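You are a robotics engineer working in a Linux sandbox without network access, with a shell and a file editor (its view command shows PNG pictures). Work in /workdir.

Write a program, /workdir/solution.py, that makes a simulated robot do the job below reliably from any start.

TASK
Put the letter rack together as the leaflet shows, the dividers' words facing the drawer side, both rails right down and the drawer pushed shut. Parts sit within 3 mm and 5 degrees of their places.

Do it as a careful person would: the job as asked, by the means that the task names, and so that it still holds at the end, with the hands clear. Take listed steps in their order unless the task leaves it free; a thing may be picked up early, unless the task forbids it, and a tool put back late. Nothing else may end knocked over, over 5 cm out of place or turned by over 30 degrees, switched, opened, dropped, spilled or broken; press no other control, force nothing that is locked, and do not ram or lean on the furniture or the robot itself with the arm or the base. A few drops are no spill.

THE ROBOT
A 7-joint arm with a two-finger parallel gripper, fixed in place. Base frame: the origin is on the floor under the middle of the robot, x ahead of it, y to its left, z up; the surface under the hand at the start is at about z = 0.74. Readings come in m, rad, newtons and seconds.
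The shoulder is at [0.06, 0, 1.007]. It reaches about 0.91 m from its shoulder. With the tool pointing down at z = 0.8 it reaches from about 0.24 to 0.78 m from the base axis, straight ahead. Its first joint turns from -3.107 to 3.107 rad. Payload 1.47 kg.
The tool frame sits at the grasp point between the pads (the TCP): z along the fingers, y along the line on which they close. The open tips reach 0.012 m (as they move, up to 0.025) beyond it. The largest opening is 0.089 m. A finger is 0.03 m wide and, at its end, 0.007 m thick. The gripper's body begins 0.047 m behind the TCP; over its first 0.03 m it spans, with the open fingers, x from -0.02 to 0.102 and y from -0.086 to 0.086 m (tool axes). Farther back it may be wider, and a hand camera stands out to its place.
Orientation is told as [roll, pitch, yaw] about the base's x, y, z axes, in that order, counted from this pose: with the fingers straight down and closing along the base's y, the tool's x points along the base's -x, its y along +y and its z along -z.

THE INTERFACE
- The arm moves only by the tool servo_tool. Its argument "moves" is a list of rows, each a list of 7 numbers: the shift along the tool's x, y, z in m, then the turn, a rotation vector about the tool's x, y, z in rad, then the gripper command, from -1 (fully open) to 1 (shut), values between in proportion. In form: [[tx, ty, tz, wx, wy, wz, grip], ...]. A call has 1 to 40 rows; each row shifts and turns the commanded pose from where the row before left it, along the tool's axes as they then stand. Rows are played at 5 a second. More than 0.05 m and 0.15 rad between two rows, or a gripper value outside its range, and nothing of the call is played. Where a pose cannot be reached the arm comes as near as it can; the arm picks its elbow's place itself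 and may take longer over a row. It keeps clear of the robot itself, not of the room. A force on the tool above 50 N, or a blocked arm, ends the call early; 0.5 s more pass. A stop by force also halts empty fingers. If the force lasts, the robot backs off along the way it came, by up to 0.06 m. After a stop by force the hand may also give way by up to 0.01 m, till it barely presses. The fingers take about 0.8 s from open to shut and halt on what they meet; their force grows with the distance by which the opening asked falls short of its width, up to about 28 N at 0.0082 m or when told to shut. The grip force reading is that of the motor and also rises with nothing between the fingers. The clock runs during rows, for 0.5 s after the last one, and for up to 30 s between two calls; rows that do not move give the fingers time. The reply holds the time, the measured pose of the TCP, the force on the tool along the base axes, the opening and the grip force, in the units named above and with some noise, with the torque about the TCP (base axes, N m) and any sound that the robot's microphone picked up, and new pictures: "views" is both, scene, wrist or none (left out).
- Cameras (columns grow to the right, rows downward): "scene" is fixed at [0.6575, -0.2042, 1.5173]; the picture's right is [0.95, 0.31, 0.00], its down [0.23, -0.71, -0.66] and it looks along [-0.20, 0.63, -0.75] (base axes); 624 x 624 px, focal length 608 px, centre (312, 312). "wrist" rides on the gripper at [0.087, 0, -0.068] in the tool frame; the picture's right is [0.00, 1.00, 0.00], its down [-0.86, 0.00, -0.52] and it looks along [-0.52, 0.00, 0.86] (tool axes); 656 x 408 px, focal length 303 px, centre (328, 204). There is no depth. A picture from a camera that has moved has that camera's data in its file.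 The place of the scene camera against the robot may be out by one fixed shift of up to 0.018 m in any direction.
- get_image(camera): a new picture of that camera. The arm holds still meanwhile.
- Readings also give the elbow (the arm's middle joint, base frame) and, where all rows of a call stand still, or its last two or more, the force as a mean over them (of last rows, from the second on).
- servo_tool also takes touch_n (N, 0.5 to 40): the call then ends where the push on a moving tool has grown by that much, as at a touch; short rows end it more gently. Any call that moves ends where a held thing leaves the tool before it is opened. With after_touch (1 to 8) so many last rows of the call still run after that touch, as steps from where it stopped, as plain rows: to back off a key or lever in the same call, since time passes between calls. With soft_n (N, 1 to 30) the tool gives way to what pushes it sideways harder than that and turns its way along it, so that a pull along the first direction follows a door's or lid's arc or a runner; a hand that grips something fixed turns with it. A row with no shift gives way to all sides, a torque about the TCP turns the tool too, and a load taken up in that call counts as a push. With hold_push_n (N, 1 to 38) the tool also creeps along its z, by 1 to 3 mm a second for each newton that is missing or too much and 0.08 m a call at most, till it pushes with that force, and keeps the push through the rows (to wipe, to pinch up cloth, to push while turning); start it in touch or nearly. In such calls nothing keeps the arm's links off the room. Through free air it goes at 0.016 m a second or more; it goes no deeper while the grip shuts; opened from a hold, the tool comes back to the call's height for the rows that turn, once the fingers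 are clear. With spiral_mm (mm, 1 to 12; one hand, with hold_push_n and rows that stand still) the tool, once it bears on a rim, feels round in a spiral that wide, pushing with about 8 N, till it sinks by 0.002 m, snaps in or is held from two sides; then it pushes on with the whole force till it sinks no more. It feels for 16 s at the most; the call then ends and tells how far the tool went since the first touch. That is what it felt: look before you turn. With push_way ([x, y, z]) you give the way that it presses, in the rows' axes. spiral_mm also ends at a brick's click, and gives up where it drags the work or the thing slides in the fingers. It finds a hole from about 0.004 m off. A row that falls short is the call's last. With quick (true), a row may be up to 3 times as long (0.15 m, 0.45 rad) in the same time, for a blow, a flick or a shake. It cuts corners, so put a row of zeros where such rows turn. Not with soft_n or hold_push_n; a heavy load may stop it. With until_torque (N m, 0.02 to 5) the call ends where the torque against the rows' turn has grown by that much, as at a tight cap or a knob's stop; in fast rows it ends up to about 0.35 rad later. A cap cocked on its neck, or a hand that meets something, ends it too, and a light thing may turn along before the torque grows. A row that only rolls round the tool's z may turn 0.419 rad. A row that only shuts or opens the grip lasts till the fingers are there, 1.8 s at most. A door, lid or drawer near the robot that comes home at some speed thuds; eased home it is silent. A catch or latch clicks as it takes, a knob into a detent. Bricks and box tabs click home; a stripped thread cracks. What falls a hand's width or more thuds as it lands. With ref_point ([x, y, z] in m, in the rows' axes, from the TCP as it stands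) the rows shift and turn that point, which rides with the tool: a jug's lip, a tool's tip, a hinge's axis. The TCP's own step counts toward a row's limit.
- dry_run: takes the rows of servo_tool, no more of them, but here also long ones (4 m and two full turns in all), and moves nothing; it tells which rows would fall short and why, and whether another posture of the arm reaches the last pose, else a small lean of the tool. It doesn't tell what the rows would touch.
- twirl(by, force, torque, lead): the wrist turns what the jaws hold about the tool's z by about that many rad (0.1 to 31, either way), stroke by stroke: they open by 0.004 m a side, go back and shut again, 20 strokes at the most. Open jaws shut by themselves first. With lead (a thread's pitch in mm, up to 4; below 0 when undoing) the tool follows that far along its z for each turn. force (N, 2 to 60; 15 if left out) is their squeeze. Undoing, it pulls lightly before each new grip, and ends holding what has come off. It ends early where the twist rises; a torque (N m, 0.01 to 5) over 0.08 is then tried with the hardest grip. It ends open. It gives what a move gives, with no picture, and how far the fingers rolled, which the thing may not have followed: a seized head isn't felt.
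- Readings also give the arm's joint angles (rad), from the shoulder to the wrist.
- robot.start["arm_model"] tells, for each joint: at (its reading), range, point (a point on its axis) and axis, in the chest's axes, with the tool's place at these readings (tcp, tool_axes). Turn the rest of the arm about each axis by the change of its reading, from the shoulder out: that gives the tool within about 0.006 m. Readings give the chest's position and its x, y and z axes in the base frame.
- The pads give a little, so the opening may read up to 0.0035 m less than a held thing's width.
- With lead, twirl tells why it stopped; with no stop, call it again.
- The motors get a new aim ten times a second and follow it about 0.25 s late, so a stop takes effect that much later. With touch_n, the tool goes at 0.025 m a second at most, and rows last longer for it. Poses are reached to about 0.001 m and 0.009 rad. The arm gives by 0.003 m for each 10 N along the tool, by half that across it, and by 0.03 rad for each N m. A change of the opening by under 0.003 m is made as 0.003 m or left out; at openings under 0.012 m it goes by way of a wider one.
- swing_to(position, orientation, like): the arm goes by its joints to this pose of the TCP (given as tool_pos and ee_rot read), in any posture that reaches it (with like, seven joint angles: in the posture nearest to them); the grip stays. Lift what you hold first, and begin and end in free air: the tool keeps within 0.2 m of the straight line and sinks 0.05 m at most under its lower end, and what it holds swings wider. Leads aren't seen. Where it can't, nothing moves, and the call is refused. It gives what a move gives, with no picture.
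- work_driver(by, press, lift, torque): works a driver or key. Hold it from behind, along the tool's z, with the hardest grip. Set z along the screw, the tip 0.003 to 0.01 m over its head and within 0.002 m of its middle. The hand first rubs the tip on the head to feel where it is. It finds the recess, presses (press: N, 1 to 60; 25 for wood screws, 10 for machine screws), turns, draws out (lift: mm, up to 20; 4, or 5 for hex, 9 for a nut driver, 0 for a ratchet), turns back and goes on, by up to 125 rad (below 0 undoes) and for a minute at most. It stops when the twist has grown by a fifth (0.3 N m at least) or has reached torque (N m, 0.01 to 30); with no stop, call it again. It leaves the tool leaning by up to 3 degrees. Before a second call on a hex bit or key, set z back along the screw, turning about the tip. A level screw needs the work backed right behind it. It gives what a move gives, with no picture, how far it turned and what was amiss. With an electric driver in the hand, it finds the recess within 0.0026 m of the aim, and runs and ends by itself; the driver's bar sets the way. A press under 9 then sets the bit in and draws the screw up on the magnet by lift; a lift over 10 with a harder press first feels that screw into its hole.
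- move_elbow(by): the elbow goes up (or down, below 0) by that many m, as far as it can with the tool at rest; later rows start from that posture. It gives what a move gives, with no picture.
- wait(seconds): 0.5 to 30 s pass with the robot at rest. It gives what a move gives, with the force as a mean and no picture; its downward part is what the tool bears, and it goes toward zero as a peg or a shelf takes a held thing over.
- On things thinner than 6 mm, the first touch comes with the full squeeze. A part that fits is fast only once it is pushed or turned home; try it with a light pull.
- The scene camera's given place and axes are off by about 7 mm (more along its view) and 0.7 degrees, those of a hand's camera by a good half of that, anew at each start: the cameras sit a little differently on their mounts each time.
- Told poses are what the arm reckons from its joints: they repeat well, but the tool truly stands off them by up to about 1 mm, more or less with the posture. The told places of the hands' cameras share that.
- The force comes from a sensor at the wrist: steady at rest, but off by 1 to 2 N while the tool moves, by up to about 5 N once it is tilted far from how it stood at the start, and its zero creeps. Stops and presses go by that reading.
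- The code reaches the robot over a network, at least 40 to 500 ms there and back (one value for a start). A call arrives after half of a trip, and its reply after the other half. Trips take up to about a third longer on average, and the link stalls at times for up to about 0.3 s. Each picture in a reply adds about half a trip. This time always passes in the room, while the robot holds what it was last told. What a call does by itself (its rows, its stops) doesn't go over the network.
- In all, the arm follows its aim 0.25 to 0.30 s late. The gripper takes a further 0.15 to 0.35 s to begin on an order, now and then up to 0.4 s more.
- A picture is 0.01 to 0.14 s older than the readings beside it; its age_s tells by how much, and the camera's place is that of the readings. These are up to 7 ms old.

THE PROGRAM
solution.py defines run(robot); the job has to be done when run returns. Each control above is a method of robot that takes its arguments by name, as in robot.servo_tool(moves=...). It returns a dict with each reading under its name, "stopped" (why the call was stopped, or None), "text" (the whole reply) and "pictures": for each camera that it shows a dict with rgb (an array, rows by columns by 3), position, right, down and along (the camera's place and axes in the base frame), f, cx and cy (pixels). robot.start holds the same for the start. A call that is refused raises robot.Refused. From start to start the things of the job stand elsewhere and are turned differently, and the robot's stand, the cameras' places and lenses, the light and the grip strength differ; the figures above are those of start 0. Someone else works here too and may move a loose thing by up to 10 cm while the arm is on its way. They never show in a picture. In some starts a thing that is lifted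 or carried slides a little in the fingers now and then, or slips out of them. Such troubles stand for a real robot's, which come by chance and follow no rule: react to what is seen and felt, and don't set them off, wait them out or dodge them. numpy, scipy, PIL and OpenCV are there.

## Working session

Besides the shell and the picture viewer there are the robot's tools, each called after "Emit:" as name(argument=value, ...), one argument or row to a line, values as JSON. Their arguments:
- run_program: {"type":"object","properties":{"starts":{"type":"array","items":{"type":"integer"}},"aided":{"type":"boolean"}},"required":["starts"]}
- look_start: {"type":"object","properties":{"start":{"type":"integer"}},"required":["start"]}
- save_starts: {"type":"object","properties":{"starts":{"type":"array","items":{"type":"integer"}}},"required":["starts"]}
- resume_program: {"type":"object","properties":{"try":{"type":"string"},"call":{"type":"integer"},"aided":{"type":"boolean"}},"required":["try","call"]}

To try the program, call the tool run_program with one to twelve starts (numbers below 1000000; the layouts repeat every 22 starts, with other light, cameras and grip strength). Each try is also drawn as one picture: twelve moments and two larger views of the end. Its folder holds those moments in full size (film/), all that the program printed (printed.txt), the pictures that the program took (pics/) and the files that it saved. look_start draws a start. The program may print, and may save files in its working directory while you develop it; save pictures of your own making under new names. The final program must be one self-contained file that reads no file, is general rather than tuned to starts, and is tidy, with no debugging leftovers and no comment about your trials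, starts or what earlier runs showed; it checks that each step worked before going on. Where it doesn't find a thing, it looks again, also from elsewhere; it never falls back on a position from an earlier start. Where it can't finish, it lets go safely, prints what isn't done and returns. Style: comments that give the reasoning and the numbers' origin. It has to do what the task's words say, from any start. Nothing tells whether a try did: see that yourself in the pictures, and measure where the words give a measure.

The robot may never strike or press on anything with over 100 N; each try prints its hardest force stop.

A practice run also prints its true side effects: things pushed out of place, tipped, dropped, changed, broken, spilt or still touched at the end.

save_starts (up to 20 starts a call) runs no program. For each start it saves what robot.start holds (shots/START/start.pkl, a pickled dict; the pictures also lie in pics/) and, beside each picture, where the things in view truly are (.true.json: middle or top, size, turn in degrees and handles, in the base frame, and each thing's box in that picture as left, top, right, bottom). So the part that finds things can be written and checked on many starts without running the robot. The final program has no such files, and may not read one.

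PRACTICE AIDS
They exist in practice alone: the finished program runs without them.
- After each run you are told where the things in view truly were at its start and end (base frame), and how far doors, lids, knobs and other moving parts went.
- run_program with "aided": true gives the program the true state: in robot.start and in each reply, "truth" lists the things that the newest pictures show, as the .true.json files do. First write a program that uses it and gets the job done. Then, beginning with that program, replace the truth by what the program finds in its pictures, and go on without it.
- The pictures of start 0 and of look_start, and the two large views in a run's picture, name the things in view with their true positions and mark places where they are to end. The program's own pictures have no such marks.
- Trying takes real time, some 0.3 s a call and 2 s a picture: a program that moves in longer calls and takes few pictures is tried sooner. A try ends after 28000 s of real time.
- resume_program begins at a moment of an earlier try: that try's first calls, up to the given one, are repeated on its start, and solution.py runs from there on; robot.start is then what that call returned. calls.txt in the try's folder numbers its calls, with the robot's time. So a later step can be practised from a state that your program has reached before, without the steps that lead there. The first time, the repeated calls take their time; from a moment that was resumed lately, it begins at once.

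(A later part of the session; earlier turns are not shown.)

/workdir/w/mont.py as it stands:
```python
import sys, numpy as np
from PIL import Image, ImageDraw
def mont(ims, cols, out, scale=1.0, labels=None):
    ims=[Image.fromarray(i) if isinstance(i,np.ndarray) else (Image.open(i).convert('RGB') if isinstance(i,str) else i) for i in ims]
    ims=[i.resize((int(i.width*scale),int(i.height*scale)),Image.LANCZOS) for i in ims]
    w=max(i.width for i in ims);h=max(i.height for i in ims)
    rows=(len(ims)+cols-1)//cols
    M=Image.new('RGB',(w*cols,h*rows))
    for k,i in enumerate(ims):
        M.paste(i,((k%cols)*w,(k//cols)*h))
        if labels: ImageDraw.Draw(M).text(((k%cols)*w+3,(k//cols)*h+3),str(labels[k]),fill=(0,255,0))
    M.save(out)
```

```bash
cd /workdir && cat src/b_shapes.py src/g_setup.py
```

```text
# ----------------------------------------------------------------------------
# The parts' shapes. Lengths here are in mm, measured by fitting these outlines
# to close pictures. Each origin is under the part's middle, with z up.
# ----------------------------------------------------------------------------

def box(xs, ys, zs):
    return Solid([(x, y, z) for x in xs for y in ys for z in zs])


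def loop(corners):
    return list(zip(corners, corners[1:] + corners[:1]))


def oblong(xs, ys, z):
    return loop([(xs[0], ys[0], z), (xs[1], ys[0], z), (xs[1], ys[1], z), (xs[0], ys[1], z)])


def ring(x, y, z, radius):
    return loop([(x + radius * np.cos(a), y + radius * np.sin(a), z)
                 for a in np.arange(36) * 10 * DEG])


def block_edges(xs, ys, zs):
    posts = [((x, y, zs[0]), (x, y, zs[1])) for x in xs for y in ys]
    return oblong(xs, ys, zs[0]) + oblong(xs, ys, zs[1]) + posts


def mirrored(half):
    return half + [(-x, z) for x, z in half[::-1]]


def plate_edges(outline):
    """Dividers and rails are cut from 6 mm board, which stands in their x-z plane."""
    front, back = ([(x, y, z) for x, z in outline] for y in (-3, 3))
    return loop(front) + loop(back) + list(zip(front, back))


def plate(outline):
    return Solid([(x, y, z) for x, z in outline for y in (-3, 3)])


def along(edges, spacing):
    """Points (m) along edges (mm), with each one's direction and its edge's number."""
    points, ways, numbers = [], [], []
    for number, (a, b) in enumerate(np.array(edges, float)):
        count = max(1, round(size(b - a) / spacing) - 1)
        points += [a + (b - a) * (k + 1) / (count + 1) for k in range(count)]
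        ways += [(b - a) / size(b - a)] * count
        numbers += [number] * count
    return np.array(points) * MM, np.array(ways), np.array(numbers)


def edge_cue(edges):
    """Level edges to search for. A direction is kept doubled, as a line has no sense."""
    points, ways, _ = along(edges, 3)
    return "edge", points, (ways[:, 0] + 1j * ways[:, 1]) ** 2


def colour_cue(colour, lines, weight=1.0):
    """Level lines that should (weight above 0) or should not show a colour."""
    points = along(lines, 3)[0]
    return colour, points, np.full(len(points), weight)


def upright_lines(corners):
    return loop([(x, 0, z) for x, z in corners])


class Shape:
    def __init__(self, edges, solids, cues=(), span=2 * np.pi, paint=None, spacing=1.5):
        self.points, self.ways, self.numbers = along(edges, spacing)
        self.solids = solids
        self.cues = cues                      # what to search for while it stands upright
        self.span = span                      # the turn after which it looks the same
        # Dots that have a colour from whichever side they are seen.
        self.paint = {colour: along(lines, 9)[0] for colour, lines in (paint or {}).items()}
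        self.skin = np.vstack([solid.skin() for solid in solids])
        self.bounds = box(*np.column_stack([self.skin.min(0), self.skin.max(0)]) / MM)

    def say(self, index):
        """Weights for some edge points. Those of one edge err alike, so together they count as two at most."""
        numbers = self.numbers[index]
        return 2 / (2 + np.bincount(numbers, minlength=1)[numbers])

    def gap(self, points, limit):
        """The least distance of the points from the shape, if that is under limit."""
        points = points[self.bounds.gap(points) < limit]
        return min(solid.gap(points).min(initial=limit) for solid in self.solids)

    def apart(self, other, place, limit):
        """The same for another shape that has a pose in this one's frame."""
        return other.gap(carry(inverse(place), self.skin), self.gap(carry(place, other.skin), limit))


BASE_X, BASE_Y, BASE_TOP = 120, 65, 42        # the drawer side is at -y
SLOT_X, SLOT_YS, TAB = -35, (45, 15, -15, -45), 12
RECESS_X, RECESS_Y, RECESS_R, RECESS_DEPTH = 85.6, 20, 25.6, 7
MOUTH_XS, MOUTH_ZS = (59.9, 111.5), (7.5, 30.5)
RAIL_XS, RAIL_TOP = (-105, 35), 40            # where the dividers' notches line up
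DRAWER_FACE, DRAWER_BACK = -31, 49            # the drawer's box, from its front plate on
CUP_R, CUP_TOP = 24, 75
TRAY_X, TRAY_Y, TRAY_TOP, TRAY_FLOOR = 100, 120, 13.5, 6
TRAY_BLOCK = 18                               # the top of the block that holds the dividers

# The leaflet's steps 2 to 5 go from the tallest divider, at the back, to the lowest.
DIVIDER_TOPS = {"blue": 134, "green": 114, "yellow": 94, "red": 74}


def base_shape():
    top = oblong((-BASE_X, BASE_X), (-BASE_Y, BASE_Y), BASE_TOP)
    marks = ring(RECESS_X, RECESS_Y, BASE_TOP, RECESS_R)
    for y in SLOT_YS:
        marks += oblong((SLOT_X - 40.5, SLOT_X + 40.5), (y - 3.35, y + 3.35), BASE_TOP)
    mouth = loop([(MOUTH_XS[i], -BASE_Y, MOUTH_ZS[k]) for i, k in ((0, 0), (1, 0), (1, 1), (0, 1))])
    extent = (-BASE_X, BASE_X), (-BASE_Y, BASE_Y), (0, BASE_TOP)
    return Shape(block_edges(*extent) + marks + mouth, [box(*extent)],
                 [edge_cue(top + marks)], spacing=2.5)


def divider_shape(colour, top):
    crown = [(46, top - 12), (42.5, top - 3.5), (34, top)]
    notch = [(74.8, 40), (73.6, 38), (73.6, 26), (66.4, 26), (66.4, 38), (65.2, 40)]
    ear = [(82, TAB), (82, 40), *notch, (46, 40)]
    solids = [plate(mirrored([(46, TAB)] + crown)), box((-40, 40), (-3, 3), (0, TAB)),
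              box((-82, 82), (-3, 3), (TAB, 26)), box((-66.4, 66.4), (-3, 3), (26, 40)),
              box((73.6, 82), (-3, 3), (26, 40)), box((-82, -73.6), (-3, 3), (26, 40))]
    cues = [colour_cue(colour, [((-x, 0, z), (x, 0, z))])
            for x, z in ((40, top - 2), (44, (top + 40) / 2), (80, 22))]
    cues += [colour_cue(colour, [((-40, y, top), (40, y, top)) for y in (-8, 8)], -0.5),
             colour_cue(colour, [((x, 0, top - 14), (1.3 * x, 0, top - 14)) for x in (-49, 49)], -2)]
    inside = [(37, 3), (37, 15), (80, 15), (80, 23), (62, 23), (62, 37), (43, 37), (43, top - 10), (34, top - 3)]
    return Shape(plate_edges(mirrored([(40, 0), (40, TAB)] + ear + crown)), solids, cues, np.pi,
                 {colour: upright_lines(mirrored(inside))})


def rail_shape():
    half = []
    for x in (15, 45):
        half += [(x - 5.1, 0), (x - 3.6, 2), (x - 3.6, 14.4), (x + 3.6, 14.4), (x + 3.6, 2), (x + 5.1, 0)]
    crown = [(68, RAIL_TOP - 8), (60, RAIL_TOP)]
    teeth = (-68, -48.6), (-41.4, -18.6), (-11.4, 11.4), (18.6, 41.4), (48.6, 68)
    solids = [plate(mirrored([(68, 14.4)] + crown))] + [box(xs, (-3, 3), (0, 14.4)) for xs in teeth]
    cues = [colour_cue("brown", [((-x, 0, z), (x, 0, z))]) for x, z in ((60, 37), (66, 27), (66, 17))]
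    cues += [colour_cue("brown", [((-60, y, RAIL_TOP), (60, y, RAIL_TOP)) for y in (-8, 8)], -0.5),
             colour_cue("brown", [((x, 0, 28), (1.2 * x, 0, 28)) for x in (-71, 71)], -2)]
    inside = [(9, 3), (22, 3), (38, 3), (51, 3), (66, 3), (66, 17), (66, 31), (59, 37)]
    return Shape(plate_edges(mirrored(half + [(68, 0)] + crown)), solids, cues, np.pi,
                 {"brown": upright_lines(mirrored(inside))})


def drawer_shape():
    ys = DRAWER_FACE, DRAWER_BACK
    front = (-29, 29), (DRAWER_FACE - 5, DRAWER_FACE), (0, 26)
    inside = (-22, 22), (DRAWER_FACE + 3, DRAWER_BACK - 4.7), (3.7, 22)
    edges = block_edges((-25, 25), ys, (0, 22)) + block_edges(*front) + block_edges(*inside)
    solids = [box(*front), box((-25, -22), ys, (0, 22)), box((22, 25), ys, (0, 22)),
              box((-25, 25), (inside[1][1], ys[1]), (0, 22)), box((-25, 25), (ys[0], inside[1][0]), (0, 22)),
              box((-25, 25), ys, (0, 3.7)), box((-7, 7), (-49, front[1][0]), (6, 20))]
    cues = [edge_cue(oblong((-23.5, 23.5), (ys[0], ys[1] - 2), 22)), edge_cue(oblong(*front[:2], 26)),
            colour_cue("brown", [((-28, DRAWER_FACE - 3, 22), (28, DRAWER_FACE - 3, 22))]),
            colour_cue("yellow", [((-3, -44, 14), (3, -44, 14))], 4)]
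    frame = [(x, DRAWER_FACE - 3, z) for x, z in ((-28, 1), (-28, 25), (28, 25), (28, 1))]
    paint = {"brown": list(zip(frame, frame[1:])), "yellow": [((-1, -43, 13), (1, -43, 13))],
             "pale": oblong((-23.5, 23.5), (0, ys[1] - 2), 11)[1:]}
    return Shape(edges, solids, cues, paint=paint)


def cup_shape():
    rim, foot = ring(0, 0, CUP_TOP, CUP_R), ring(0, 0, 0, CUP_R)
    inner = ring(0, 0, CUP_TOP, CUP_R - 3)
    cues = [edge_cue(rim + inner), colour_cue("white", oblong((-10, 10), (-10, 10), 25))]
    flanks = [(a, b) for (a, _), (b, _) in zip(foot, rim)]
    paint = {"white": sum((ring(0, 0, z, CUP_R - 3)[::3] for z in (3, CUP_TOP / 2, CUP_TOP - 3)), [])}
    return Shape(rim + inner + foot + flanks, [Solid([a for a, _ in rim[::2] + foot[::2]])], cues, 0, paint)


def tray_shape():
    xs, ys = np.array([-TRAY_X, TRAY_X]), np.array([-TRAY_Y, TRAY_Y])
    wall = np.array([5.5, -5.5])
    edges = block_edges(xs, ys, (0, TRAY_TOP)) + block_edges(xs + wall, ys + wall, (TRAY_FLOOR, TRAY_TOP))
    solids = [box(xs, ys, (0, TRAY_FLOOR))]
    solids += [box(pair, ys, (0, TRAY_TOP)) for pair in zip(xs, xs + wall)]
    solids += [box(xs, pair, (0, TRAY_TOP)) for pair in zip(ys, ys + wall)]
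    cues = [edge_cue(oblong(xs + 0.7 * wall, ys + 0.7 * wall, 10)),
            colour_cue("pale", oblong(xs + 3 * wall, ys + 3 * wall, TRAY_FLOOR), 0.3),
            colour_cue("pale", oblong(xs - wall, ys - wall, TRAY_FLOOR), -0.3)]
    return Shape(edges, solids, cues, np.pi, spacing=5)


@cache
def hand_shape(opening_mm):
    """The gripper in the tool frame. The fingers swing, so the tips draw back as they open."""
    gap = opening_mm / 2
    tip = tip_length(opening_mm * MM) / MM
    # The wrist's housing stands 76 + 45 mm off the tool's axis, to any side.
    wrist = [(x, y, z) for (x, y, _), _ in ring(0, 0, 0, 121)[::3] for z in (-290, -200)]
    solids = [Solid(wrist), box((-45, 45), (-50, 50), (-200, -130)),
              box((-30, 30), (-50, 50), (-130, -45)),            # body
              box((-53, -28), (-17, 17), (-120, -70)),           # plug
              box((30, 115), (-45, 45), (-100, -55))]            # camera and its bracket
    for side in (-1, 1):
        def slab(*corners):
            return Solid([(x, side * y, z) for x in (-15, 15) for y, z in corners])
        solids += [slab((gap, tip), (gap + 6.5, tip), (gap, tip - 16), (gap + 6.5, tip - 16)),
                   slab((gap, tip - 16), (gap + 14, tip - 16), (gap, tip - 48), (gap + 16, tip - 48)),
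                   slab((gap, tip - 48), (gap + 16, tip - 48), (gap + 45, tip - 70), (gap + 45, -75), (gap, -75))]
    return Shape([], solids)


def tip_length(opening):
    """How far the tips reach beyond the TCP: 12 to 25 mm, on links 55 mm long."""
    return np.sqrt(0.055 ** 2 - (opening / 2 - 0.009) ** 2) - 0.030


class Thing:
    """A part or tray. Its pose is in the base frame, or in the tool's while it is held."""

    def __init__(self, name, shape):
        self.name, self.shape = name, shape
        self.riders = {}                      # the parts that are in it, with their poses on it
        self.at = None                        # None while it has to be looked for ...
        self.last = None                      # ... round this point
        self.held = False

    @property
    def at(self):
        return self._at

    @at.setter
    def at(self, T):
        self._at = T
        for part, seat in self.riders.items():
            part.at = None if T is None else T @ seat

    def place(self, tool):
        return tool @ self.at if self.held else self.at

    def like(self, other):
        """Of the poses in which it looks the same, the one turned most like other."""
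        span = self.shape.span or 1e-6
        return self.at @ turn(z=span * round(wrap(heading(other) - heading(self.at)) / span))


# ----------------------------------------------------------------------------
# Step 1: the base must stand within easy reach, with room for the drawer.
# ----------------------------------------------------------------------------

UPRIGHT_REACH = 0.695                         # how far out a divider can be lifted upright
MOST_PULLS = 8                                # one or two do as a rule


def floor_plan(xs, ys):
    """An oblong's corners and points along its sides, as places counted from the recess."""
    sides = oblong(xs, ys, 0)
    return flat(np.vstack([along(sides, 30)[0], np.array(sides)[:, 0] * MM]) - RECESS)


BASE_PLAN = floor_plan((-BASE_X, BASE_X), (-BASE_Y, BASE_Y))
# The floor space of the whole drawer in front of its opening, with a finger on each side.
DRAWER_PLAN = floor_plan((MOUTH_X - 48, MOUTH_X + 48), (-BASE_Y - 108, -BASE_Y))


def trail(facing, way):
    """Where the base's x points after its recess was drawn along a short way. It swings
    like a trailer; 0.1 m is the mean arm of the friction under it."""
    lever = facing * flat(RECESS)
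    return facing * np.exp(1j * (lever.conj() * way).imag / (0.1 ** 2 + abs(lever) ** 2))


class Setup(Bench):
    def __init__(self, robot):
        super().__init__(robot)
        self.pulls = 0

    def tray_pull(self):
        """The shift of the dividers' tray that brings all of them within upright reach."""
        bearings = [self.arm.bearing(divider.at[:3, 3]) for divider in self.waiting]
        direction, distance = max(bearings, key=lambda bearing: bearing[1], default=(0, 0))
        return carry(turn(z=direction), [min(0, UPRIGHT_REACH - distance), 0, 0])

    def room_for_base(self, later):
        """The free floor: now, or later, with the next part taken and the dividers' tray drawn in."""
        bodies = [(t.at, t.shape) for t in self.standing([self.base, *self.seats, later and self.next_part])]
        return self.floor.room(bodies + [(shift(*later * self.tray_pull()) @ self.trays[0].at, self.trays[0].shape)])

    def base_place(self):
        """The recess's place and the base's direction, as arrays of one."""
        return flat(carry(self.base.at, [RECESS])), np.exp([1j * heading(self.base.at)])

    def want_of_room(self, recess, facing, room, margin):
        """By how much (m) places for the base fall short of what the other steps need."""
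        body, way = (recess[:, None] + facing[:, None] * plan for plan in (BASE_PLAN, DRAWER_PLAN))
        shoulder = flat(self.arm.shoulder)
        out = abs(way - shoulder)
        # Beyond 0.58 m the leaning hand is near the end of its reach, and the upright one
        # beyond 0.72 m; inside 0.22 m the arm is folded too tightly.
        wants = [abs(body.mean(1) - shoulder) - 0.58, out.max(1) - 0.72, 0.22 - out.min(1),
                 10 * MM - room(body).min(1), 10 * MM - room(way).min(1)]
        # The wrist cannot turn far enough to put the drawer in from the far side.
        away = np.angle(1j * facing / (way.mean(1) - shoulder))
        wants.append(0.1 * (abs(away) - SPIN_LIMIT + 0.2))
        return sum((want + margin).clip(0) for want in wants)

    def cramped(self):
        # A place that was good enough to begin with is not given up for a small want.
        margin = -8 * MM * bool(self.seats)
        return self.want_of_room(*self.base_place(), self.room_for_base(later=True), margin)[0] > 0

    def plan_pull(self):
        """The first of the fewest straight pulls that bring the base to a roomy place;
        none at all if it cannot be placed better."""
        now, then = self.room_for_base(later=False), self.room_for_base(later=True)
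        recess, facing = self.base_place()
        tight = min(now(recess + facing * BASE_PLAN).min(), 12 * MM) - 3 * MM
        first, gone = np.zeros(1, complex), np.zeros(1)
        best = self.want_of_room(recess, facing, then, 20 * MM)[0] - 5 * MM, 0
        ways = 10 * MM * np.exp(1j * np.arange(24) * 15 * DEG)
        for number in range(4):
            way = np.tile(ways, len(recess))
            recess, facing, first, gone = (each.repeat(len(ways)) for each in (recess, facing, first, gone))
            # Pushed backward, a trailer swings out to either side.
            clear, ends = abs(np.angle(way / facing / flat(RECESS))) < 125 * DEG, []
            for count in range(1, 17):
                recess, facing, gone = recess + way, trail(facing, way), gone + abs(way)
                # The swing is known to about 3 degrees, so the gap has to grow on the way.
                gap = now(recess[:, None] + facing[:, None] * BASE_PLAN).min(1)
                clear &= gap > (tight + 0.08 * gone).clip(max=15 * MM)
                if count % 2 == 0:
                    ends.append([each[clear] for each in (recess, facing, first if number else count * way, gone)])
            recess, facing, first, gone = map(np.concatenate, zip(*ends))
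            cost = self.want_of_room(recess, facing, then, 20 * MM) + 0.02 * gone + 5 * MM * number
            # Of ends that are much alike only the best goes on to a further pull.
            order = np.argsort(cost)
            kinds = np.round(recess[order] / 0.02) + 1000 * np.round(np.angle(facing[order]) / 0.15)
            order = order[np.sort(np.unique(kinds, return_index=True)[1])[:400]]
            recess, facing, first, gone = (each[order] for each in (recess, facing, first, gone))
            if len(order) and cost[order[0]] < best[0]:
                best = cost[order[0]], first[0]
                print(f"  pull {number + 1}: {np.round(first[0] / MM)} cost {best[0] / MM:.0f} gone {gone[0] / MM:.0f}") #D
            if best[0] < 5 * MM * (number + 2):
                break
        return np.array([best[1].real, best[1].imag, 0])

    def bring_base(self):
        """Draw the base along by its recess, with the shut fingers as a pin in it."""
        arm, base = self.arm, self.base
        self.pulls += 1
        way = self.plan_pull()
        if not way.any():
            return
        # The tips, 30 by 13 mm, have 14 mm of play across and 8 mm along their width.
        play = 12 * MM * way / size(way)
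        pin = self.pin_for(way + play)
        arm.open_to(0)
        self.travel(shift(z=25 * MM) @ pin)
        arm.rest()
        touched = not arm.feel(shift(z=-5 * MM) @ pin, force=4, pace=2 * MM)
        print("  pin", touched, (arm.tool[2, 3] - pin[2, 3]) / MM) #D
        if not touched or abs(arm.tool[2, 3] - pin[2, 3]) > RECESS_DEPTH / 2 * MM:
            self.lose(base)
            raise Trouble("the fingers did not find the base's recess")
        self.drag(shift(*way + play) @ pin)
        gone = ((arm.tool - pin)[:3, 3] - play) * [1, 1, 0]
        for _ in range(10):
            facing = np.exp(1j * heading(base.at))
            swing = turn(z=np.angle(trail(facing, flat(gone) / 10) / facing))
            base.at = shift(*gone / 10) @ base.at @ shift(*RECESS) @ swing @ shift(*-RECESS)
        arm.move(shift(*-play / 3 + 5 * MM * UP) @ arm.aim, shift(z=35 * MM) @ arm.aim)
        guess = base.at #D
        view = self.look_at(carry(base.at, [0, 0, BASE_TOP * MM]), 0.3, arm.to_polar(arm.aim)[5])
        if not self.spot(base, [view], base.at[:3, 3], 0.15, 2):
            self.lose(base)
            raise Trouble("the base did not come along")
        print("  against the guess", between(guess, base.at) / UNITS) #D

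    def pin_for(self, way):
        """The most upright pose with the shut tips on the recess's floor that can go that way."""
        arm = self.arm
        floor = carry(self.base.at, RECESS + (BASE_TOP - RECESS_DEPTH) * MM * UP)
        for lean in np.arange(0, 0.7, 0.05):
            for spin in sorted((np.pi / 2, -np.pi / 2), key=lambda a: abs(a - arm.to_polar(arm.aim)[5])):
                pin = arm.from_polar([*arm.bearing(floor), floor[2], 0, -lean, spin])
                # Of leaning tips, the edge of one finger comes down first.
                pin = shift(z=6.5 * MM * np.sin(lean)) @ pin @ shift(z=-tip_length(0))
                starts = [shift(z=25 * MM) @ pin, pin]
                path = [shift(*share * way) @ pin for share in np.linspace(0, 1, 8)]
                if (all(arm.reaches(T) for T in starts + path)
                        and all(self.room(T, 0, [self.base]) > 5 * MM for T in starts)
                        and all(self.room(T, 0, [self.base, *self.seats]) > 8 * MM for T in path)):
                    return pin
        raise Trouble("the base is out of reach")

    def drag(self, goal):
        """Pull on to the goal. The recess is shallow, so the tips are kept on its floor, but
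        lightly: the harder they press, the more the base judders. It slides at about 10 N;
        a brief jolt is no reason to end, a standstill is."""
        arm = self.arm
        while True:
            start = arm.tool
            there = arm.move(shift(*(goal - arm.aim)[:2, 3]) @ arm.aim, pace=2.5 * MM, hold_push_n=3, touch_n=25)
            print("    pulled", arm.stopped and arm.stopped[:20], arm.force, (arm.tool - start)[:3, 3] / MM) #D
            arm.aim = arm.tool
            if there or size((arm.tool - start)[:2, 3]) < 2 * MM or abs((arm.tool - goal)[2, 3]) > 5 * MM:
                return
```

```bash
cd /workdir && ls runs | tail -12; head -60 runs/024_start38/dev.txt; cat w/ctx.py w/showfit.py w/ck.py w/sum.sh
```

```text
023_start56
023_start73
023_start76
023_start78
024_start22
024_start23
024_start26
024_start27
024_start28
024_start30
024_start31
024_start38
  0 DRILL {'red divider': 0.6528833059487674, 'yellow divider': 0.9359431549082257, 'green divider': 0.08754889682321589}
  0 STEP find_all t 0.0
  7   confirm base: [0.64 0.38] 0.65 0.98
 13   calibrate 0.95 [-4.1  1.3  9.1  4.1 -0.  -1.7  5. ] table 0.7396
 13     measure fittings tray 0.72 (3: 0.55) [2.998 3.627 0.413 0.032 0.004 0.359]
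 13   confirm fittings tray: [0.48 0.35 0.12 0.1 ] 0.66 0.72
 13   confirm blue divider: [0.45] 0.55 0.80
 13   confirm green divider: [0.69] 0.86 0.81
 13     measure yellow divider 0.81 (2: 0.59) [ 5.934 -0.123  0.571 -0.041  0.021 -0.101]
 13   confirm yellow divider: [0.58 0.43] 0.71 0.81
 13   confirm red divider: [0.58] 0.62 0.92
 13   confirm first rail: [0.59 0.48] 0.69 0.85
 13   confirm second rail: [0.48] 0.57 0.84
 13   confirm drawer: [0.5  0.06 0.04] 0.61 0.82
 13   confirm pen cup: [0.58] 0.71 0.82
 13 STEP place_tray t 35.9
 13 STEP bring_base t 35.9
 13   pull 1: (-60-104j) cost 5 gone 120
 18   pin True 0.5646549006447232
 20     pulled None [1.7 6.6 3.5] [ -66.9 -111.6   -0.1]
 24   confirm base: [0.66 0.41] 0.70 0.94
 24   against the guess [ 5.027  1.749  0.388  0.053 -0.     1.28 ]
 24 STEP shift_tray [-0.024 -0.068  0.   ] t 83.2
 27     measure yellow divider 0.75 (1: 0.75) [ 0.746  0.332  0.442  0.137 -0.046 -0.004]
 30     measure yellow divider 0.88 (1: 0.88) [ 0.01  -0.13   0.281 -0.151  0.009  0.021]
 32   took yellow divider: opening 5.9 [ 0.24 -0.05  0.11] [-0.933  0.295  0.665  0.378  0.28  -0.191]
 33   tray shifted [-24.234 -68.219   0.   ] None [1.9 3.2 0.3] [0.23, -0.03, 0.12] 0.0059
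 40     measure blue divider 0.75 (4: 0.36) [-3.349  2.753 -0.08   0.012  0.108  0.594]
 40     measure green divider 0.88 (2: 0.32) [ 3.791 -2.671  0.345  0.072 -0.023  0.591]
 40     measure yellow divider 0.85 (1: 0.85) [ 0.182 -2.056 -0.854 -0.385  0.053  0.514]
 40     measure red divider 0.75 (1: 0.75) [ 2.514 -2.74   0.252 -0.193 -0.011  0.493]
 40 STEP fetch blue divider t 119.9
 40   room 5.0 [1.269 0.644 0.882 0.001 0.001 1.088]
 43     measure blue divider 0.81 (1: 0.81) [-0.449 -0.275  0.614 -0.026  0.006 -0.087]
 45     measure blue divider 0.85 (1: 0.85) [ 0.03   0.227  0.204  0.201 -0.085  0.134]
 45   words 0.466 seen 1.00 side -1.0
 47   took blue divider: opening 5.9 [ 0.09 -0.06  0.08] [-0.661 -0.005  0.26  -0.119 -0.357  0.183]
 48 STEP put_divider blue divider t 136.4
 50     measure blue divider 0.74 (7: 0.74) [-0.607  0.392 -0.974  0.106  0.535  0.443]
 50     sight 0.75 sag 0.0
 50     measure base 0.92 (1: 0.92) [-0.04  -0.375  0.551  0.007  0.024  0.009]
 52     measure blue divider 0.76 (7: 0.64) [  0.024   0.031 -16.963  -0.112  -0.022   0.037]
 52     sight 0.67 sag 17.0
 52 Mishap: the blue divider has slid in the fingers
 54 STEP set_down blue divider t 164.9
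 54   set down at [0.275 0.336 0.74 ] 0.0 [ 1.001  0.398  0.891 -0.006  0.007  0.737]
 58   set down [  0.116   0.066 -13.085   0.014   0.159   0.142] [0.11 0.01 0.21]
 58 Mishap: the blue divider did not meet the table
 60 STEP set_down blue divider t 189.7
 60   set down at [0.275 0.336 0.74 ] 0.0 [ 1.001  0.398  0.891 -0.003  0.009  0.388]
 64   set down [  1.343  -0.858 -15.089  -0.217  -0.127   0.201] [0.06 0.   0.56]
 64 Mishap: the blue divider did not meet the table
 66 STEP set_down blue divider t 203.8
 66   set down at [0.275 0.336 0.74 ] 0.0 [ 1.002  0.398  0.891 -0.     0.01   0.038]
 70   set down [  0.975  -0.788 -15.188  -0.159  -0.012   0.148] [ 0.09 -0.17  0.18]
 70 Mishap: the blue divider did not meet the table
 72 STEP set_down blue divider t 217.7
 72   set down at [0.275 0.336 0.74 ] 0.0 [ 1.002  0.398  0.891 -0.     0.01   0.038]
 76   set down [  1.125  -1.047 -15.188  -0.159  -0.012   0.148] [-0.09  0.04  0.12]
 76 Mishap: the blue divider did not meet the table
from lib import *
np.set_printoptions(linewidth=200,suppress=True,precision=3)
def load(start,run=None):
    d=sorted(glob.glob(f'/workdir/runs/{run or "*"}_start{start}'))[-1]
    L=pickle.load(open(d+'/log.pkl','rb'))
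    class R: start=L['start']
    if 'arm_model' not in R.start or 'scene' not in (R.start.get('pictures') or {}):
        st=pickle.load(open('/workdir/shots/0/start.pkl','rb')); R.start={**st,**R.start,'pictures':st['pictures']}
    J=Job(R); J.wood=L['wood']; J.eyes.lens=L.get('lens',J.eyes.lens)
    def view(c):
        r=L['calls'][c-1][2]; v=View(r['pictures']['wrist'],toolpose(r),r['opening']).balance(L['wood']); v.call=c; return v
    def state(c,k=0,when='before'):
        f=[f for f in L['fits'] if f['call']==c][k]
        J.eyes.mount=f['mount'].copy()
        J.seats.clear()
        for t in J.things: t.at,t.held=f[when][t.name]
        J.seats.update({t:f['seats'][t.name] for t in J.things if t.name in f.get('seats',{})})
        J.table=J.base.at[2,3] if J.base.at is not None else TABLE
        return f
    return L,J,view,state
def save(*ims):
    H=max(i.shape[0] for i in ims); W=max(i.shape[1] for i in ims)
    ims=[np.pad(i,((0,H-i.shape[0]),(0,W-i.shape[1]),(0,0))) for i in ims]
    n=max(1,1400//W)
    while len(ims)%n and len(ims)>n: ims.append(ims[0]*0)
    cv2.imwrite('/workdir/w/o.png',np.vstack([np.hstack(ims[k:k+n]) for k in range(0,len(ims),n)])[...,::-1])
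# python showfit.py START call[:k],call.. [scale] [crop]  -> overlay of the (k-th/last) fit made at that call
from ctx import *
L,J,view,state=load(*sys.argv[1].split('@')); ims=[]
for c in sys.argv[2].split(','):
    c,_,w=c.partition(':')
    f=state(int(c),int(w or -1),'after')
    for v in f['views']: ims.append(overlay(J.eyes,view(v),[t for t in J.things if t.name in f['loose']],int(sys.argv[3]) if len(sys.argv)>3 else 1,len(sys.argv)>4))
save(*ims)
from ctx import *
import os
exec(open('/workdir/w/state.py').read())
def checkpoint(run,call):
    t_=[l.split()[-1] for l in open(f'/workdir/runs/{run}/dev.txt') if 'STEP' in l and l.split()[0]==str(call)][-1]
    c=pickle.load(open(sorted(glob.glob(f'/workdir/runs/{run}/check_{float(t_):.1f}_*.pkl'))[0],'rb'))
    L,s,view,state=load(run.split('start')[1],run[:3])
    s.arm.read(L['calls'][call-1][2] if call else L['start']); load_state(s,c)
    return L,s,view,state
def tell(J):
    for t in J.things:
        if t.at is not None:
            T=t.place(J.arm.tool); print('%15s'%t.name,((T[:3,3]-[0,0,J.table])*1e3).round(),'yaw',round(heading(T)/DEG),'tilt',round(tilt(T)/DEG),'polar',np.round(J.arm.bearing(T[:3,3]),3),'held'*t.held)
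def plan(J,extra=(),scale=2):
    im=np.dstack([J.floor.top*120]*3).astype(np.uint8); im=cv2.resize(im,None,fx=scale,fy=scale,interpolation=0)
    def px(p): return np.int32(((p-J.floor.points[0,0])[...,1::-1]/PITCH+.5)*scale)
    for T,sh,col in [(t.at,t.shape,(255,255,255)) for t in J.standing()]+list(extra):
        cv2.polylines(im,[cv2.convexHull(px(carry(T,sh.bounds.corners)))],True,col)
    for r in (.22,.58,.72): cv2.circle(im,tuple(px(J.arm.shoulder)),int(r/PITCH*scale),(0,0,200))
    return np.ascontiguousarray(im[::-1,::-1])
#!/bin/bash
# sum.sh RUN : troubles and ends of all starts of a run
for d in /workdir/runs/$1_start*; do echo "== ${d##*/} $(grep -c 'STEP bring' $d/dev.txt) pulls; $(tail -1 $d/dev.txt)"; grep 'DROP\|set up\|Mishap\|LOSE\|Not done\|found\|Error\|set down\|in the mouth' $d/dev.txt | sed 's/the commanded pose.*//; s/the force on the tool changed.*/touch/' | cut -c1-150; done
```

```bash
cd /workdir && grep -h "sight" runs/02[0-4]_start*/dev.txt | awk '{print $5}' | sort -n | uniq -c | sort -k2 -n | tail -40; ls w
```

```text
    241 0.0
      1 2.2
      1 2.3
      1 2.5
      1 2.6
      1 3.9
      1 5.7
      1 7.1
      1 8.4
      1 9.3
      1 10.2
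      1 17.0
      1 20.4
      1 21.9
_all.py
a.png
a.txt
all.txt
b.png
b.txt
c.png
cal4.pkl
calls.py
ck.py
ctx.py
data.py
drill.py
drill_drop.py
ed.py
exp1.py
exp_head.py
floor.py
k1.py
lib.py
m0.png
m1.py
m12.png
m18.png
m2.py
m3.py
m4.py
m6.png
meas.py
mont.py
o.png
o1.png
o1.txt
o2.png
o2.txt
pulls.py
q.py
resume.txt
showfit.py
state.py
sum.sh
t1.py
t10.py
t11.py
t12.py
t13.py
t14.py
t2.py
t3.py
t4.py
t5.py
t6.py
t7.py
t8.py
t9.py
th.py
tools.py
v.py
var.txt
```

```bash
cd /workdir/w && cat lib.py && python showfit.py 38@024 52:0,52:5 1 && echo ok
```

```text
import sys,glob,time
src=''.join(open(f).read() for f in sorted(glob.glob('/workdir/src/[a-y]_*.py')))
exec(compile(src,'/workdir/w/_all.py','exec')); open('/workdir/w/_all.py','w').write(src)
import pickle
from mont import mont
DOWN=pose(np.diag([-1.,1,-1]))
def toolpose(r): return pose(Rotation.from_euler('xyz',r['ee_rot']).as_matrix(),r['tool_pos'])@DOWN
def tpose(t): return shift(*t['centre'][:2],t['foot_top_z'][0])@turn(z=t['yaw']*DEG)
def overlay(eyes,view,things,scale=1,crop=False):
    im=np.clip(view.rgb*[160,125,90],0,255).astype(np.uint8); im=cv2.resize(im,None,fx=scale,fy=scale,interpolation=cv2.INTER_CUBIC); allp=[]
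    for t in things:
        idx,n,miss,c=eyes.match(view,t,list(set(things+eyes.things)),1.5)
        px=eyes.project(view,carry(t.place(view.tool),t.shape.points[idx]))[0]; allp+=list(px)
        for p,m,k in zip(px,miss,c):
            col=(0,255,0) if abs(m)<.7 and k>.05 else ((255,0,0) if k>.05 else (255,0,255))
            cv2.circle(im,tuple(((p+.5)*scale-.5).round().astype(int)),int(scale>=3),col,-1)
    if crop and allp:
        lo=np.maximum((np.min(allp,0)-12)*scale,0).astype(int); hi=((np.max(allp,0)+12)*scale).astype(int); im=im[lo[1]:hi[1],lo[0]:hi[0]]
    return im
ok
```

View /workdir/w/o.png

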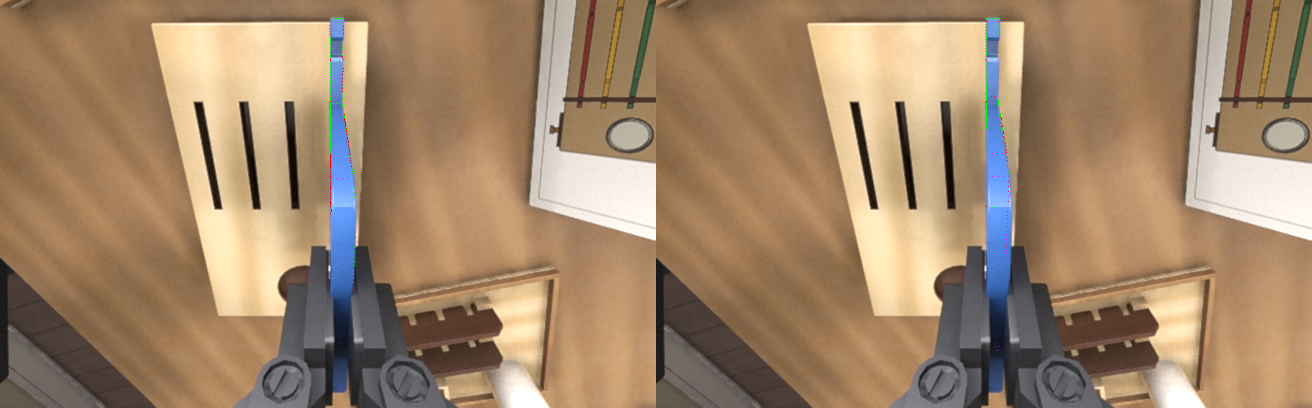

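```bash
cd /workdir && w/sum.sh 024 | cut -c1-140 | awk '!s[$2 $3 $4 $5 $6 $7 $8]++ || /==/ || /DROP/'
```

```text
== 024_start22 5 pulls; 309 real 720 cpu 57 sim 900 unfinished
 63 Mishap: the blue divider has slid in the fingers
 65   set down at [0.324 0.321 0.739] 0.0 [ 0.889  0.416  0.895 -0.027  0.009  0.838]
 69   set down [ 0.642  0.016 -0.244 -0.263  0.022 -0.044] [ 0.08 -0.16  0.7 ]
104   set down at [0.274 0.346 0.739] 0.0 [ 1.017  0.408  0.894 -0.01   0.016  0.383]
108   set down [  0.201   0.836 -13.484   0.071   0.165  -0.14 ] [-0.23 -0.12 -0.15]
108 Mishap: the blue divider did not meet the table
114   set down [ -1.053   0.168 -13.982  -0.158   0.164   0.204] [ 0.19 -0.19 -0.11]
120   set down [-0.497  0.605 -9.682 -0.158  0.164  0.204] [-0.14 -0.22  0.74]
177 Mishap: the hand was stopped on its way (stopped in row 5: the held thing left the tool; 
178   LOSE green divider held [380.709 607.422 101.332]
185   found green divider [  1.289   3.49  -93.112] 8.220231465428052 9.707172177103331
193   set up: stage 0 width 6 [72.8    0.    47.716] [ 0.98   0.677  0.795  0.312  0.088 -1.85 ]
202   set down at [0.049 0.546 0.739] 0.0 [ 1.496  0.594  0.786  0.202  0.197 -0.798]
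206   set down [-0.322  0.563  3.078  0.11   0.234 -0.12 ] [-0.12  0.18 -0.15]
216   LOSE green divider  [ 46.8   544.896  -0.002]
224   found green divider [-0.812  4.471  2.648] 2.646268048435707 89.62588775524006
224   set up: stage 1 width 28 [-65.91   25.623  26.   ] [ 1.645  0.484  0.768 -0.539 -0.551 -0.765]
251   set up: stage 1 width 28 [ 65.91  -25.623  26.   ] [ 1.646  0.483  0.769 -0.54  -0.571 -0.757]
309 Not done: not seen in place: green divider, yellow divider, red divider, first rail, second rail, drawer, pen cup
== 024_start23 1 pulls; 378 real 1024 cpu 148 sim 1171 unfinished
 18   LOSE base  [683.112   2.013   0.   ]
 18 Mishap: the fingers did not find the base's recess
 28   found base [-68.617  13.584   0.023] 0.022772015528027545 0.06530407951879749
 47 DROP blue divider 14 22 [662.67  108.143 134.966]
 47 Mishap: the held thing left the tool
 48   LOSE blue divider held [662.67  108.143 134.966]
 55   found blue divider [ 44.421 102.893 -41.003] 93.9632170688518 117.64175897927655
 63   LOSE green divider  [718.981 274.66    8.318]
 70   found green divider [ 5.713 -2.059 -0.079] 8.239045112978571 9.904462907803746
 70   set up: stage 1 width 6 [87.366  0.    11.664] [ 0.41   0.694  0.891 -0.417 -0.344 -2.378]
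 78   set down at [0.475 0.073 0.83 ] 113.5795408807901 [ 0.278  0.408  0.905  0.105  0.026 -1.325]
 82   set down [ 1.468  1.042 -0.078 -0.121  0.216  0.177] [ 0.26 -0.18  0.69]
 92   set up: stage 0 width 6 [ 20.454   0.    125.796] [ 0.473  0.396  0.802 -0.996 -0.045 -1.523]
101   set down at [0.446 0.122 0.739] 0.0 [ 0.292  0.425  0.865  0.281  0.934 -0.292]
105   set down [ 0.127  0.461  0.818  0.162 -0.287 -0.031] [-0.13 -0.27  1.06]
145   set down at [0.471 0.122 0.739] 0.0 [ 0.289  0.429  0.853  0.    -0.001  0.409]
149   set down [-0.116  0.091  1.514 -0.114 -0.168  0.198] [-0.08 -0.3   0.83]
223 DROP red divider 1 12 [621.031 282.87   35.781]
225   set down at [0.421 0.322 0.739] 0.0 [ 0.728  0.484  0.814 -0.001  0.002  0.319]
229   set down [ 0.679  0.626 17.074  0.229 -0.267 -0.205] [-0.3  -0.33  1.05]
274 DROP first rail 30 35 [696.339  81.836 218.298]
275   LOSE first rail held [696.339  81.836 218.298]
282   found first rail [  -3.289    4.641 -150.608] 67.69061923442054 34.315955522653226
290   LOSE first rail  [693.274  87.119  69.259]
290 Mishap: the hand cannot get at the first rail
299   found first rail [-0.327 -0.544 -2.017] 67.24188097686023 34.071139816138064
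307   LOSE first rail  [693.305  87.223  69.015]
316   found first rail [-3.623 -3.166 -3.365] 65.6497272968889 19.287870083758754
324   LOSE first rail  [693.027  86.377  66.358]
331   found first rail [0.004 0.163 1.113] 67.47080665976513 34.47544016081786
331   LOSE first rail  [693.031  86.54   67.471]
340   found first rail [-0.144 -0.008 -0.045] 67.42586710783038 33.97782824631305
348   LOSE first rail  [693.277  87.171  68.722]
375 Mishap: the first rail is not to be seen
378 Not done: not seen in place: first rail, second rail, drawer, pen cup
== 024_start26 0 pulls; 347 real 923 cpu 157 sim 1038 unfinished
107 DROP red divider 15 22 [376.346 418.284 134.902]
108   LOSE red divider held [376.346 418.284 134.902]
127   found red divider [  41.226   77.071 -118.577] 16.325457846166568 83.83149529001888
144   set down at [0.201 0.365 0.821] 89.99999999999999 [ 1.242  0.424  0.887  0.284  0.733 -0.369]
149   set down [-1.373  0.027  0.241  0.12  -0.152  0.064] [-0.2  -0.23  0.71]
159   set up: stage 0 width 6 [18.335  0.    68.509] [ 1.358  0.418  0.839 -0.642  0.343 -2.06 ]
169   set down at [0.172 0.389 0.739] 0.0 [ 1.266  0.42   0.807  0.449  0.704 -0.568]
173   set down [-0.028 -0.136  1.076 -0.115  0.136  0.039] [ 0.   -0.14  1.15]
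201   LOSE red divider held [230.861 398.841  51.245]
210   found red divider [-13.121   3.627 -50.114] 1.1315890843961451 1.1153329751213321
262 DROP first rail 25 31 [432.781 448.861 217.692]
263   LOSE first rail held [432.781 448.861 217.692]
== 024_start27 1 pulls; 154 real 385 cpu 83 sim 467 unfinished
 51 DROP blue divider 19 24 [447.031 465.619 134.634]
 52   LOSE blue divider held [446.931 465.619 134.634]
 71   found blue divider [  94.351   66.072 -132.042] 2.5918860132188026 89.97310888804802
 79   LOSE blue divider  [541.311 532.036   4.164]
 88   found blue divider [ 0.013 -0.035 -1.294] 2.8695555319590005 89.74696296488919
 96   LOSE blue divider  [541.356 532.332   3.466]
117 Mishap: the blue divider is not to be seen
126   found blue divider [ 0.106 -0.315 -0.698] 2.7684945812053163 89.83700706117641
134   LOSE blue divider  [541.472 532.491   4.094]
143   found blue divider [-0.349 -0.395 -1.796] 2.2976556642834156 89.71395612312745
151   LOSE blue divider  [541.471 532.245   3.215]
154 Not done: not seen in place: blue divider, green divider, yellow divider, red divider, first rail, second rail, drawer, pen cup
== 024_start28 1 pulls; 475 real 1396 cpu 125 sim 1534 FINISHED
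 76 DROP green divider 5 16 [391.442 536.87   60.879]
 77   LOSE green divider held [391.442 536.87   60.879]
 97   found green divider [ 19.11   29.863 -36.362] 24.517401666699023 98.67483619939972
105   LOSE yellow divider  [238.508 529.488   7.565]
105   LOSE red divider  [287.185 552.562   7.524]
112   found yellow divider [-3.943 -2.867  0.005] 7.57060416489419 0.016127596579696472
119   found red divider [-1.938 -1.919 -0.344] 7.18020696476207 0.044963031000810894
128   set down at [0.066 0.492 0.83 ] 119.26119856255052 [ 1.438  0.502  0.875  0.563  0.709 -0.001]
133   set down [-2.826  0.621 -2.543  0.24  -0.003 -0.186] [-0.02 -0.26  0.94]
143   set up: stage 0 width 6 [-86.454   0.     37.796] [ 1.414  0.474  0.887  1.083 -0.216 -1.769]
152   set down at [0.082 0.502 0.739] 0.0 [ 1.669  0.449  0.777 -0.805 -0.551 -0.97 ]
161   set down at [0.507 0.102 0.739] 0.0 [ 0.344  0.389  0.777 -0.623 -0.751 -0.693]
165   set down [ 1.473  0.242  1.188  0.289 -0.086  0.053] [ 0.11 -0.06  1.02]
238 DROP red divider 1 13 [300.189 542.894  33.43 ]
240   set down at [0.107 0.477 0.739] 0.0 [ 1.472  0.479  0.813  0.    -0.     0.273]
244   set down [-0.013  0.6   14.63   0.172  0.098 -0.272] [ 0.13 -0.37  1.08]
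288   LOSE first rail held [664.286 274.144  87.772]
297   found first rail [ 23.473  11.551 -75.238] 12.534299511431145 7.984501399392613
318   set down [ 0.936 -0.719  0.334 -0.227  0.082  0.12 ] [-0.22  0.18  0.62]
367 DROP second rail 2 29 [703.645 237.829  67.746]
368   LOSE second rail held [703.645 237.829  67.746]
377   found second rail [ -7.122  -3.804 -61.954] 5.791622179641465 0.7578445198273134
== 024_start30 1 pulls; 290 real 692 cpu 58 sim 932 unfinished
 35 DROP blue divider 16 21 [491.258 424.966  83.433]
 36   LOSE blue divider held [491.258 424.966  83.533]
 43   found blue divider [15.768 58.373  7.943] 91.47601376349246 113.71430058514576
 59   set down at [0.275 0.291 0.829] 113.5795408807901 [ 1.019  0.395  0.905  0.075 -0.085  0.726]
 63   set down [ 1.45   1.329 -1.226 -0.311 -0.188 -0.113] [0.09 0.05 0.57]
 73   set up: stage 0 width 6 [86.454 -0.    37.796] [ 1.049  0.412  0.895 -0.629  0.768  0.701]
 82   set down at [0.265 0.348 0.738] 0.0 [ 0.945  0.324  0.776  0.426 -0.879  0.451]
 86   set down [-0.782  0.728  1.63   0.445  0.395 -0.132] [0.21 0.19 0.92]
145 DROP green divider 13 16 [510.3   412.951  84.045]
146   LOSE green divider held [510.3   412.951  84.045]
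154   found green divider [-32.847  -5.109 -30.082] 53.96275652489846 115.37566914005775
171   set down at [0.506 0.083 0.829] 119.26119856255052 [ 0.301  0.422  0.874 -0.889  0.176  0.705]
176   set down [-2.174  0.133 -0.441 -0.263  0.165  0.085] [ 0.04 -0.18  0.73]
186   LOSE green divider  [505.051  82.222  91.774]
193   found green divider [-35.556 -95.898 -87.893] 3.880787823749343 89.96887402127595
193   set up: stage 1 width 28 [65.91  25.623 26.   ] [-0.11   0.345  0.768  0.581 -0.522  0.838]
== 024_start31 1 pulls; 509 real 1265 cpu 109 sim 1438 unfinished
117 DROP red divider 1 15 [598.304 233.985  32.503]
119   set down at [0.405 0.245 0.74 ] 0.0 [ 0.616  0.423  0.814 -0.003  0.006  0.431]
123   set down [ 0.743 -0.463 13.501  0.115 -0.002  0.023] [-0.01 -0.45  1.09]
185 Mishap: the first rail does not find its way in
187   set down at [ 0.43  -0.205  0.74 ] 0.0 [-0.447  0.447  0.789 -0.002 -0.007  0.794]
189   LOSE first rail held [ 435.801 -204.676  237.114]
196   found first rail [   6.684    1.703 -237.389] -0.2752596880777336 0.22908569397746345
263   LOSE drawer  [ 633.497 -353.773    6.483]
263 Mishap: the drawer is not where it was
274   found drawer [38.692 45.065 -1.603] 4.879245696474133 0.39202822062619247
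291 Mishap: there is no free way for the hand
293   set down at [ 0.455 -0.355  0.74 ] 0.0 [-0.737  0.52   0.775  0.074 -0.344  0.213]
297   set down [-0.48   0.504 10.011  0.126  0.215  0.08 ] [ 0.12 -0.04  0.38]
319 DROP drawer 28 41 [ 474.86  -143.923   65.364]
320   LOSE drawer held [ 474.86  -143.923   65.364]
329   found drawer [ -9.034   8.775 -65.787] -0.42317656940360493 0.17738405387869433
386 DROP pen cup 8 18 [ 602.58  -228.145   62.511]
387   LOSE pen cup held [ 602.58  -228.145   62.511]
396   found pen cup [-2.989 28.901 27.847] 90.3587098263603 156.8138305395696
404   LOSE pen cup  [ 599.915 -199.563   91.077]
413   found pen cup [-0.173 -0.017 -0.777] 90.2994060355572 156.9251179274553
421   LOSE pen cup  [ 599.893 -199.632   91.51 ]
430   found pen cup [-0.072  0.281 -1.081] 90.4284348711628 156.99390671906468
438   LOSE pen cup  [ 599.837 -199.607   91.629]
447   found pen cup [ 0.103  0.09  -1.168] 90.46125091554713 156.96441652033647
455   LOSE pen cup  [ 599.66  -199.333   91.935]
464   found pen cup [ 0.026 -0.167 -1.316] 90.61916261371128 156.90265481136694
472   LOSE pen cup  [ 599.794 -199.879   91.107]
481   found pen cup [ 0.019  0.494 -0.397] 90.71023756790541 157.00519527834155
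489   LOSE pen cup  [ 599.851 -199.445   91.714]
498   found pen cup [ 0.006  0.204 -1.056] 90.65874740656609 156.97149925449648
506   LOSE pen cup  [ 599.713 -199.766   91.427]
509 Not done: not seen in place: pen cup
== 024_start38 1 pulls; 104 real 278 cpu 17 sim 290 unfinished
 54   set down at [0.275 0.336 0.74 ] 0.0 [ 1.001  0.398  0.891 -0.006  0.007  0.737]
 58   set down [  0.116   0.066 -13.085   0.014   0.159   0.142] [0.11 0.01 0.21]
 64   set down [  1.343  -0.858 -15.089  -0.217  -0.127   0.201] [0.06 0.   0.56]
 70   set down [  0.975  -0.788 -15.188  -0.159  -0.012   0.148] [ 0.09 -0.17  0.18]
 76   set down [  1.125  -1.047 -15.188  -0.159  -0.012   0.148] [-0.09  0.04  0.12]
 82   set down [  1.658  -0.971 -15.288  -0.159  -0.012   0.148] [-0.1  -0.08 -0.05]
 88   set down [  2.657  -1.378 -14.789  -0.16   -0.127   0.148] [ 0.02 -0.18  0.21]
 94   set down [ -0.191  -0.768 -14.988  -0.159  -0.012   0.148] [-0.07 -0.15  0.1 ]
100   set down [ -0.401  -1.005 -15.188  -0.159  -0.012   0.148] [-0.2   0.13  0.37]
```

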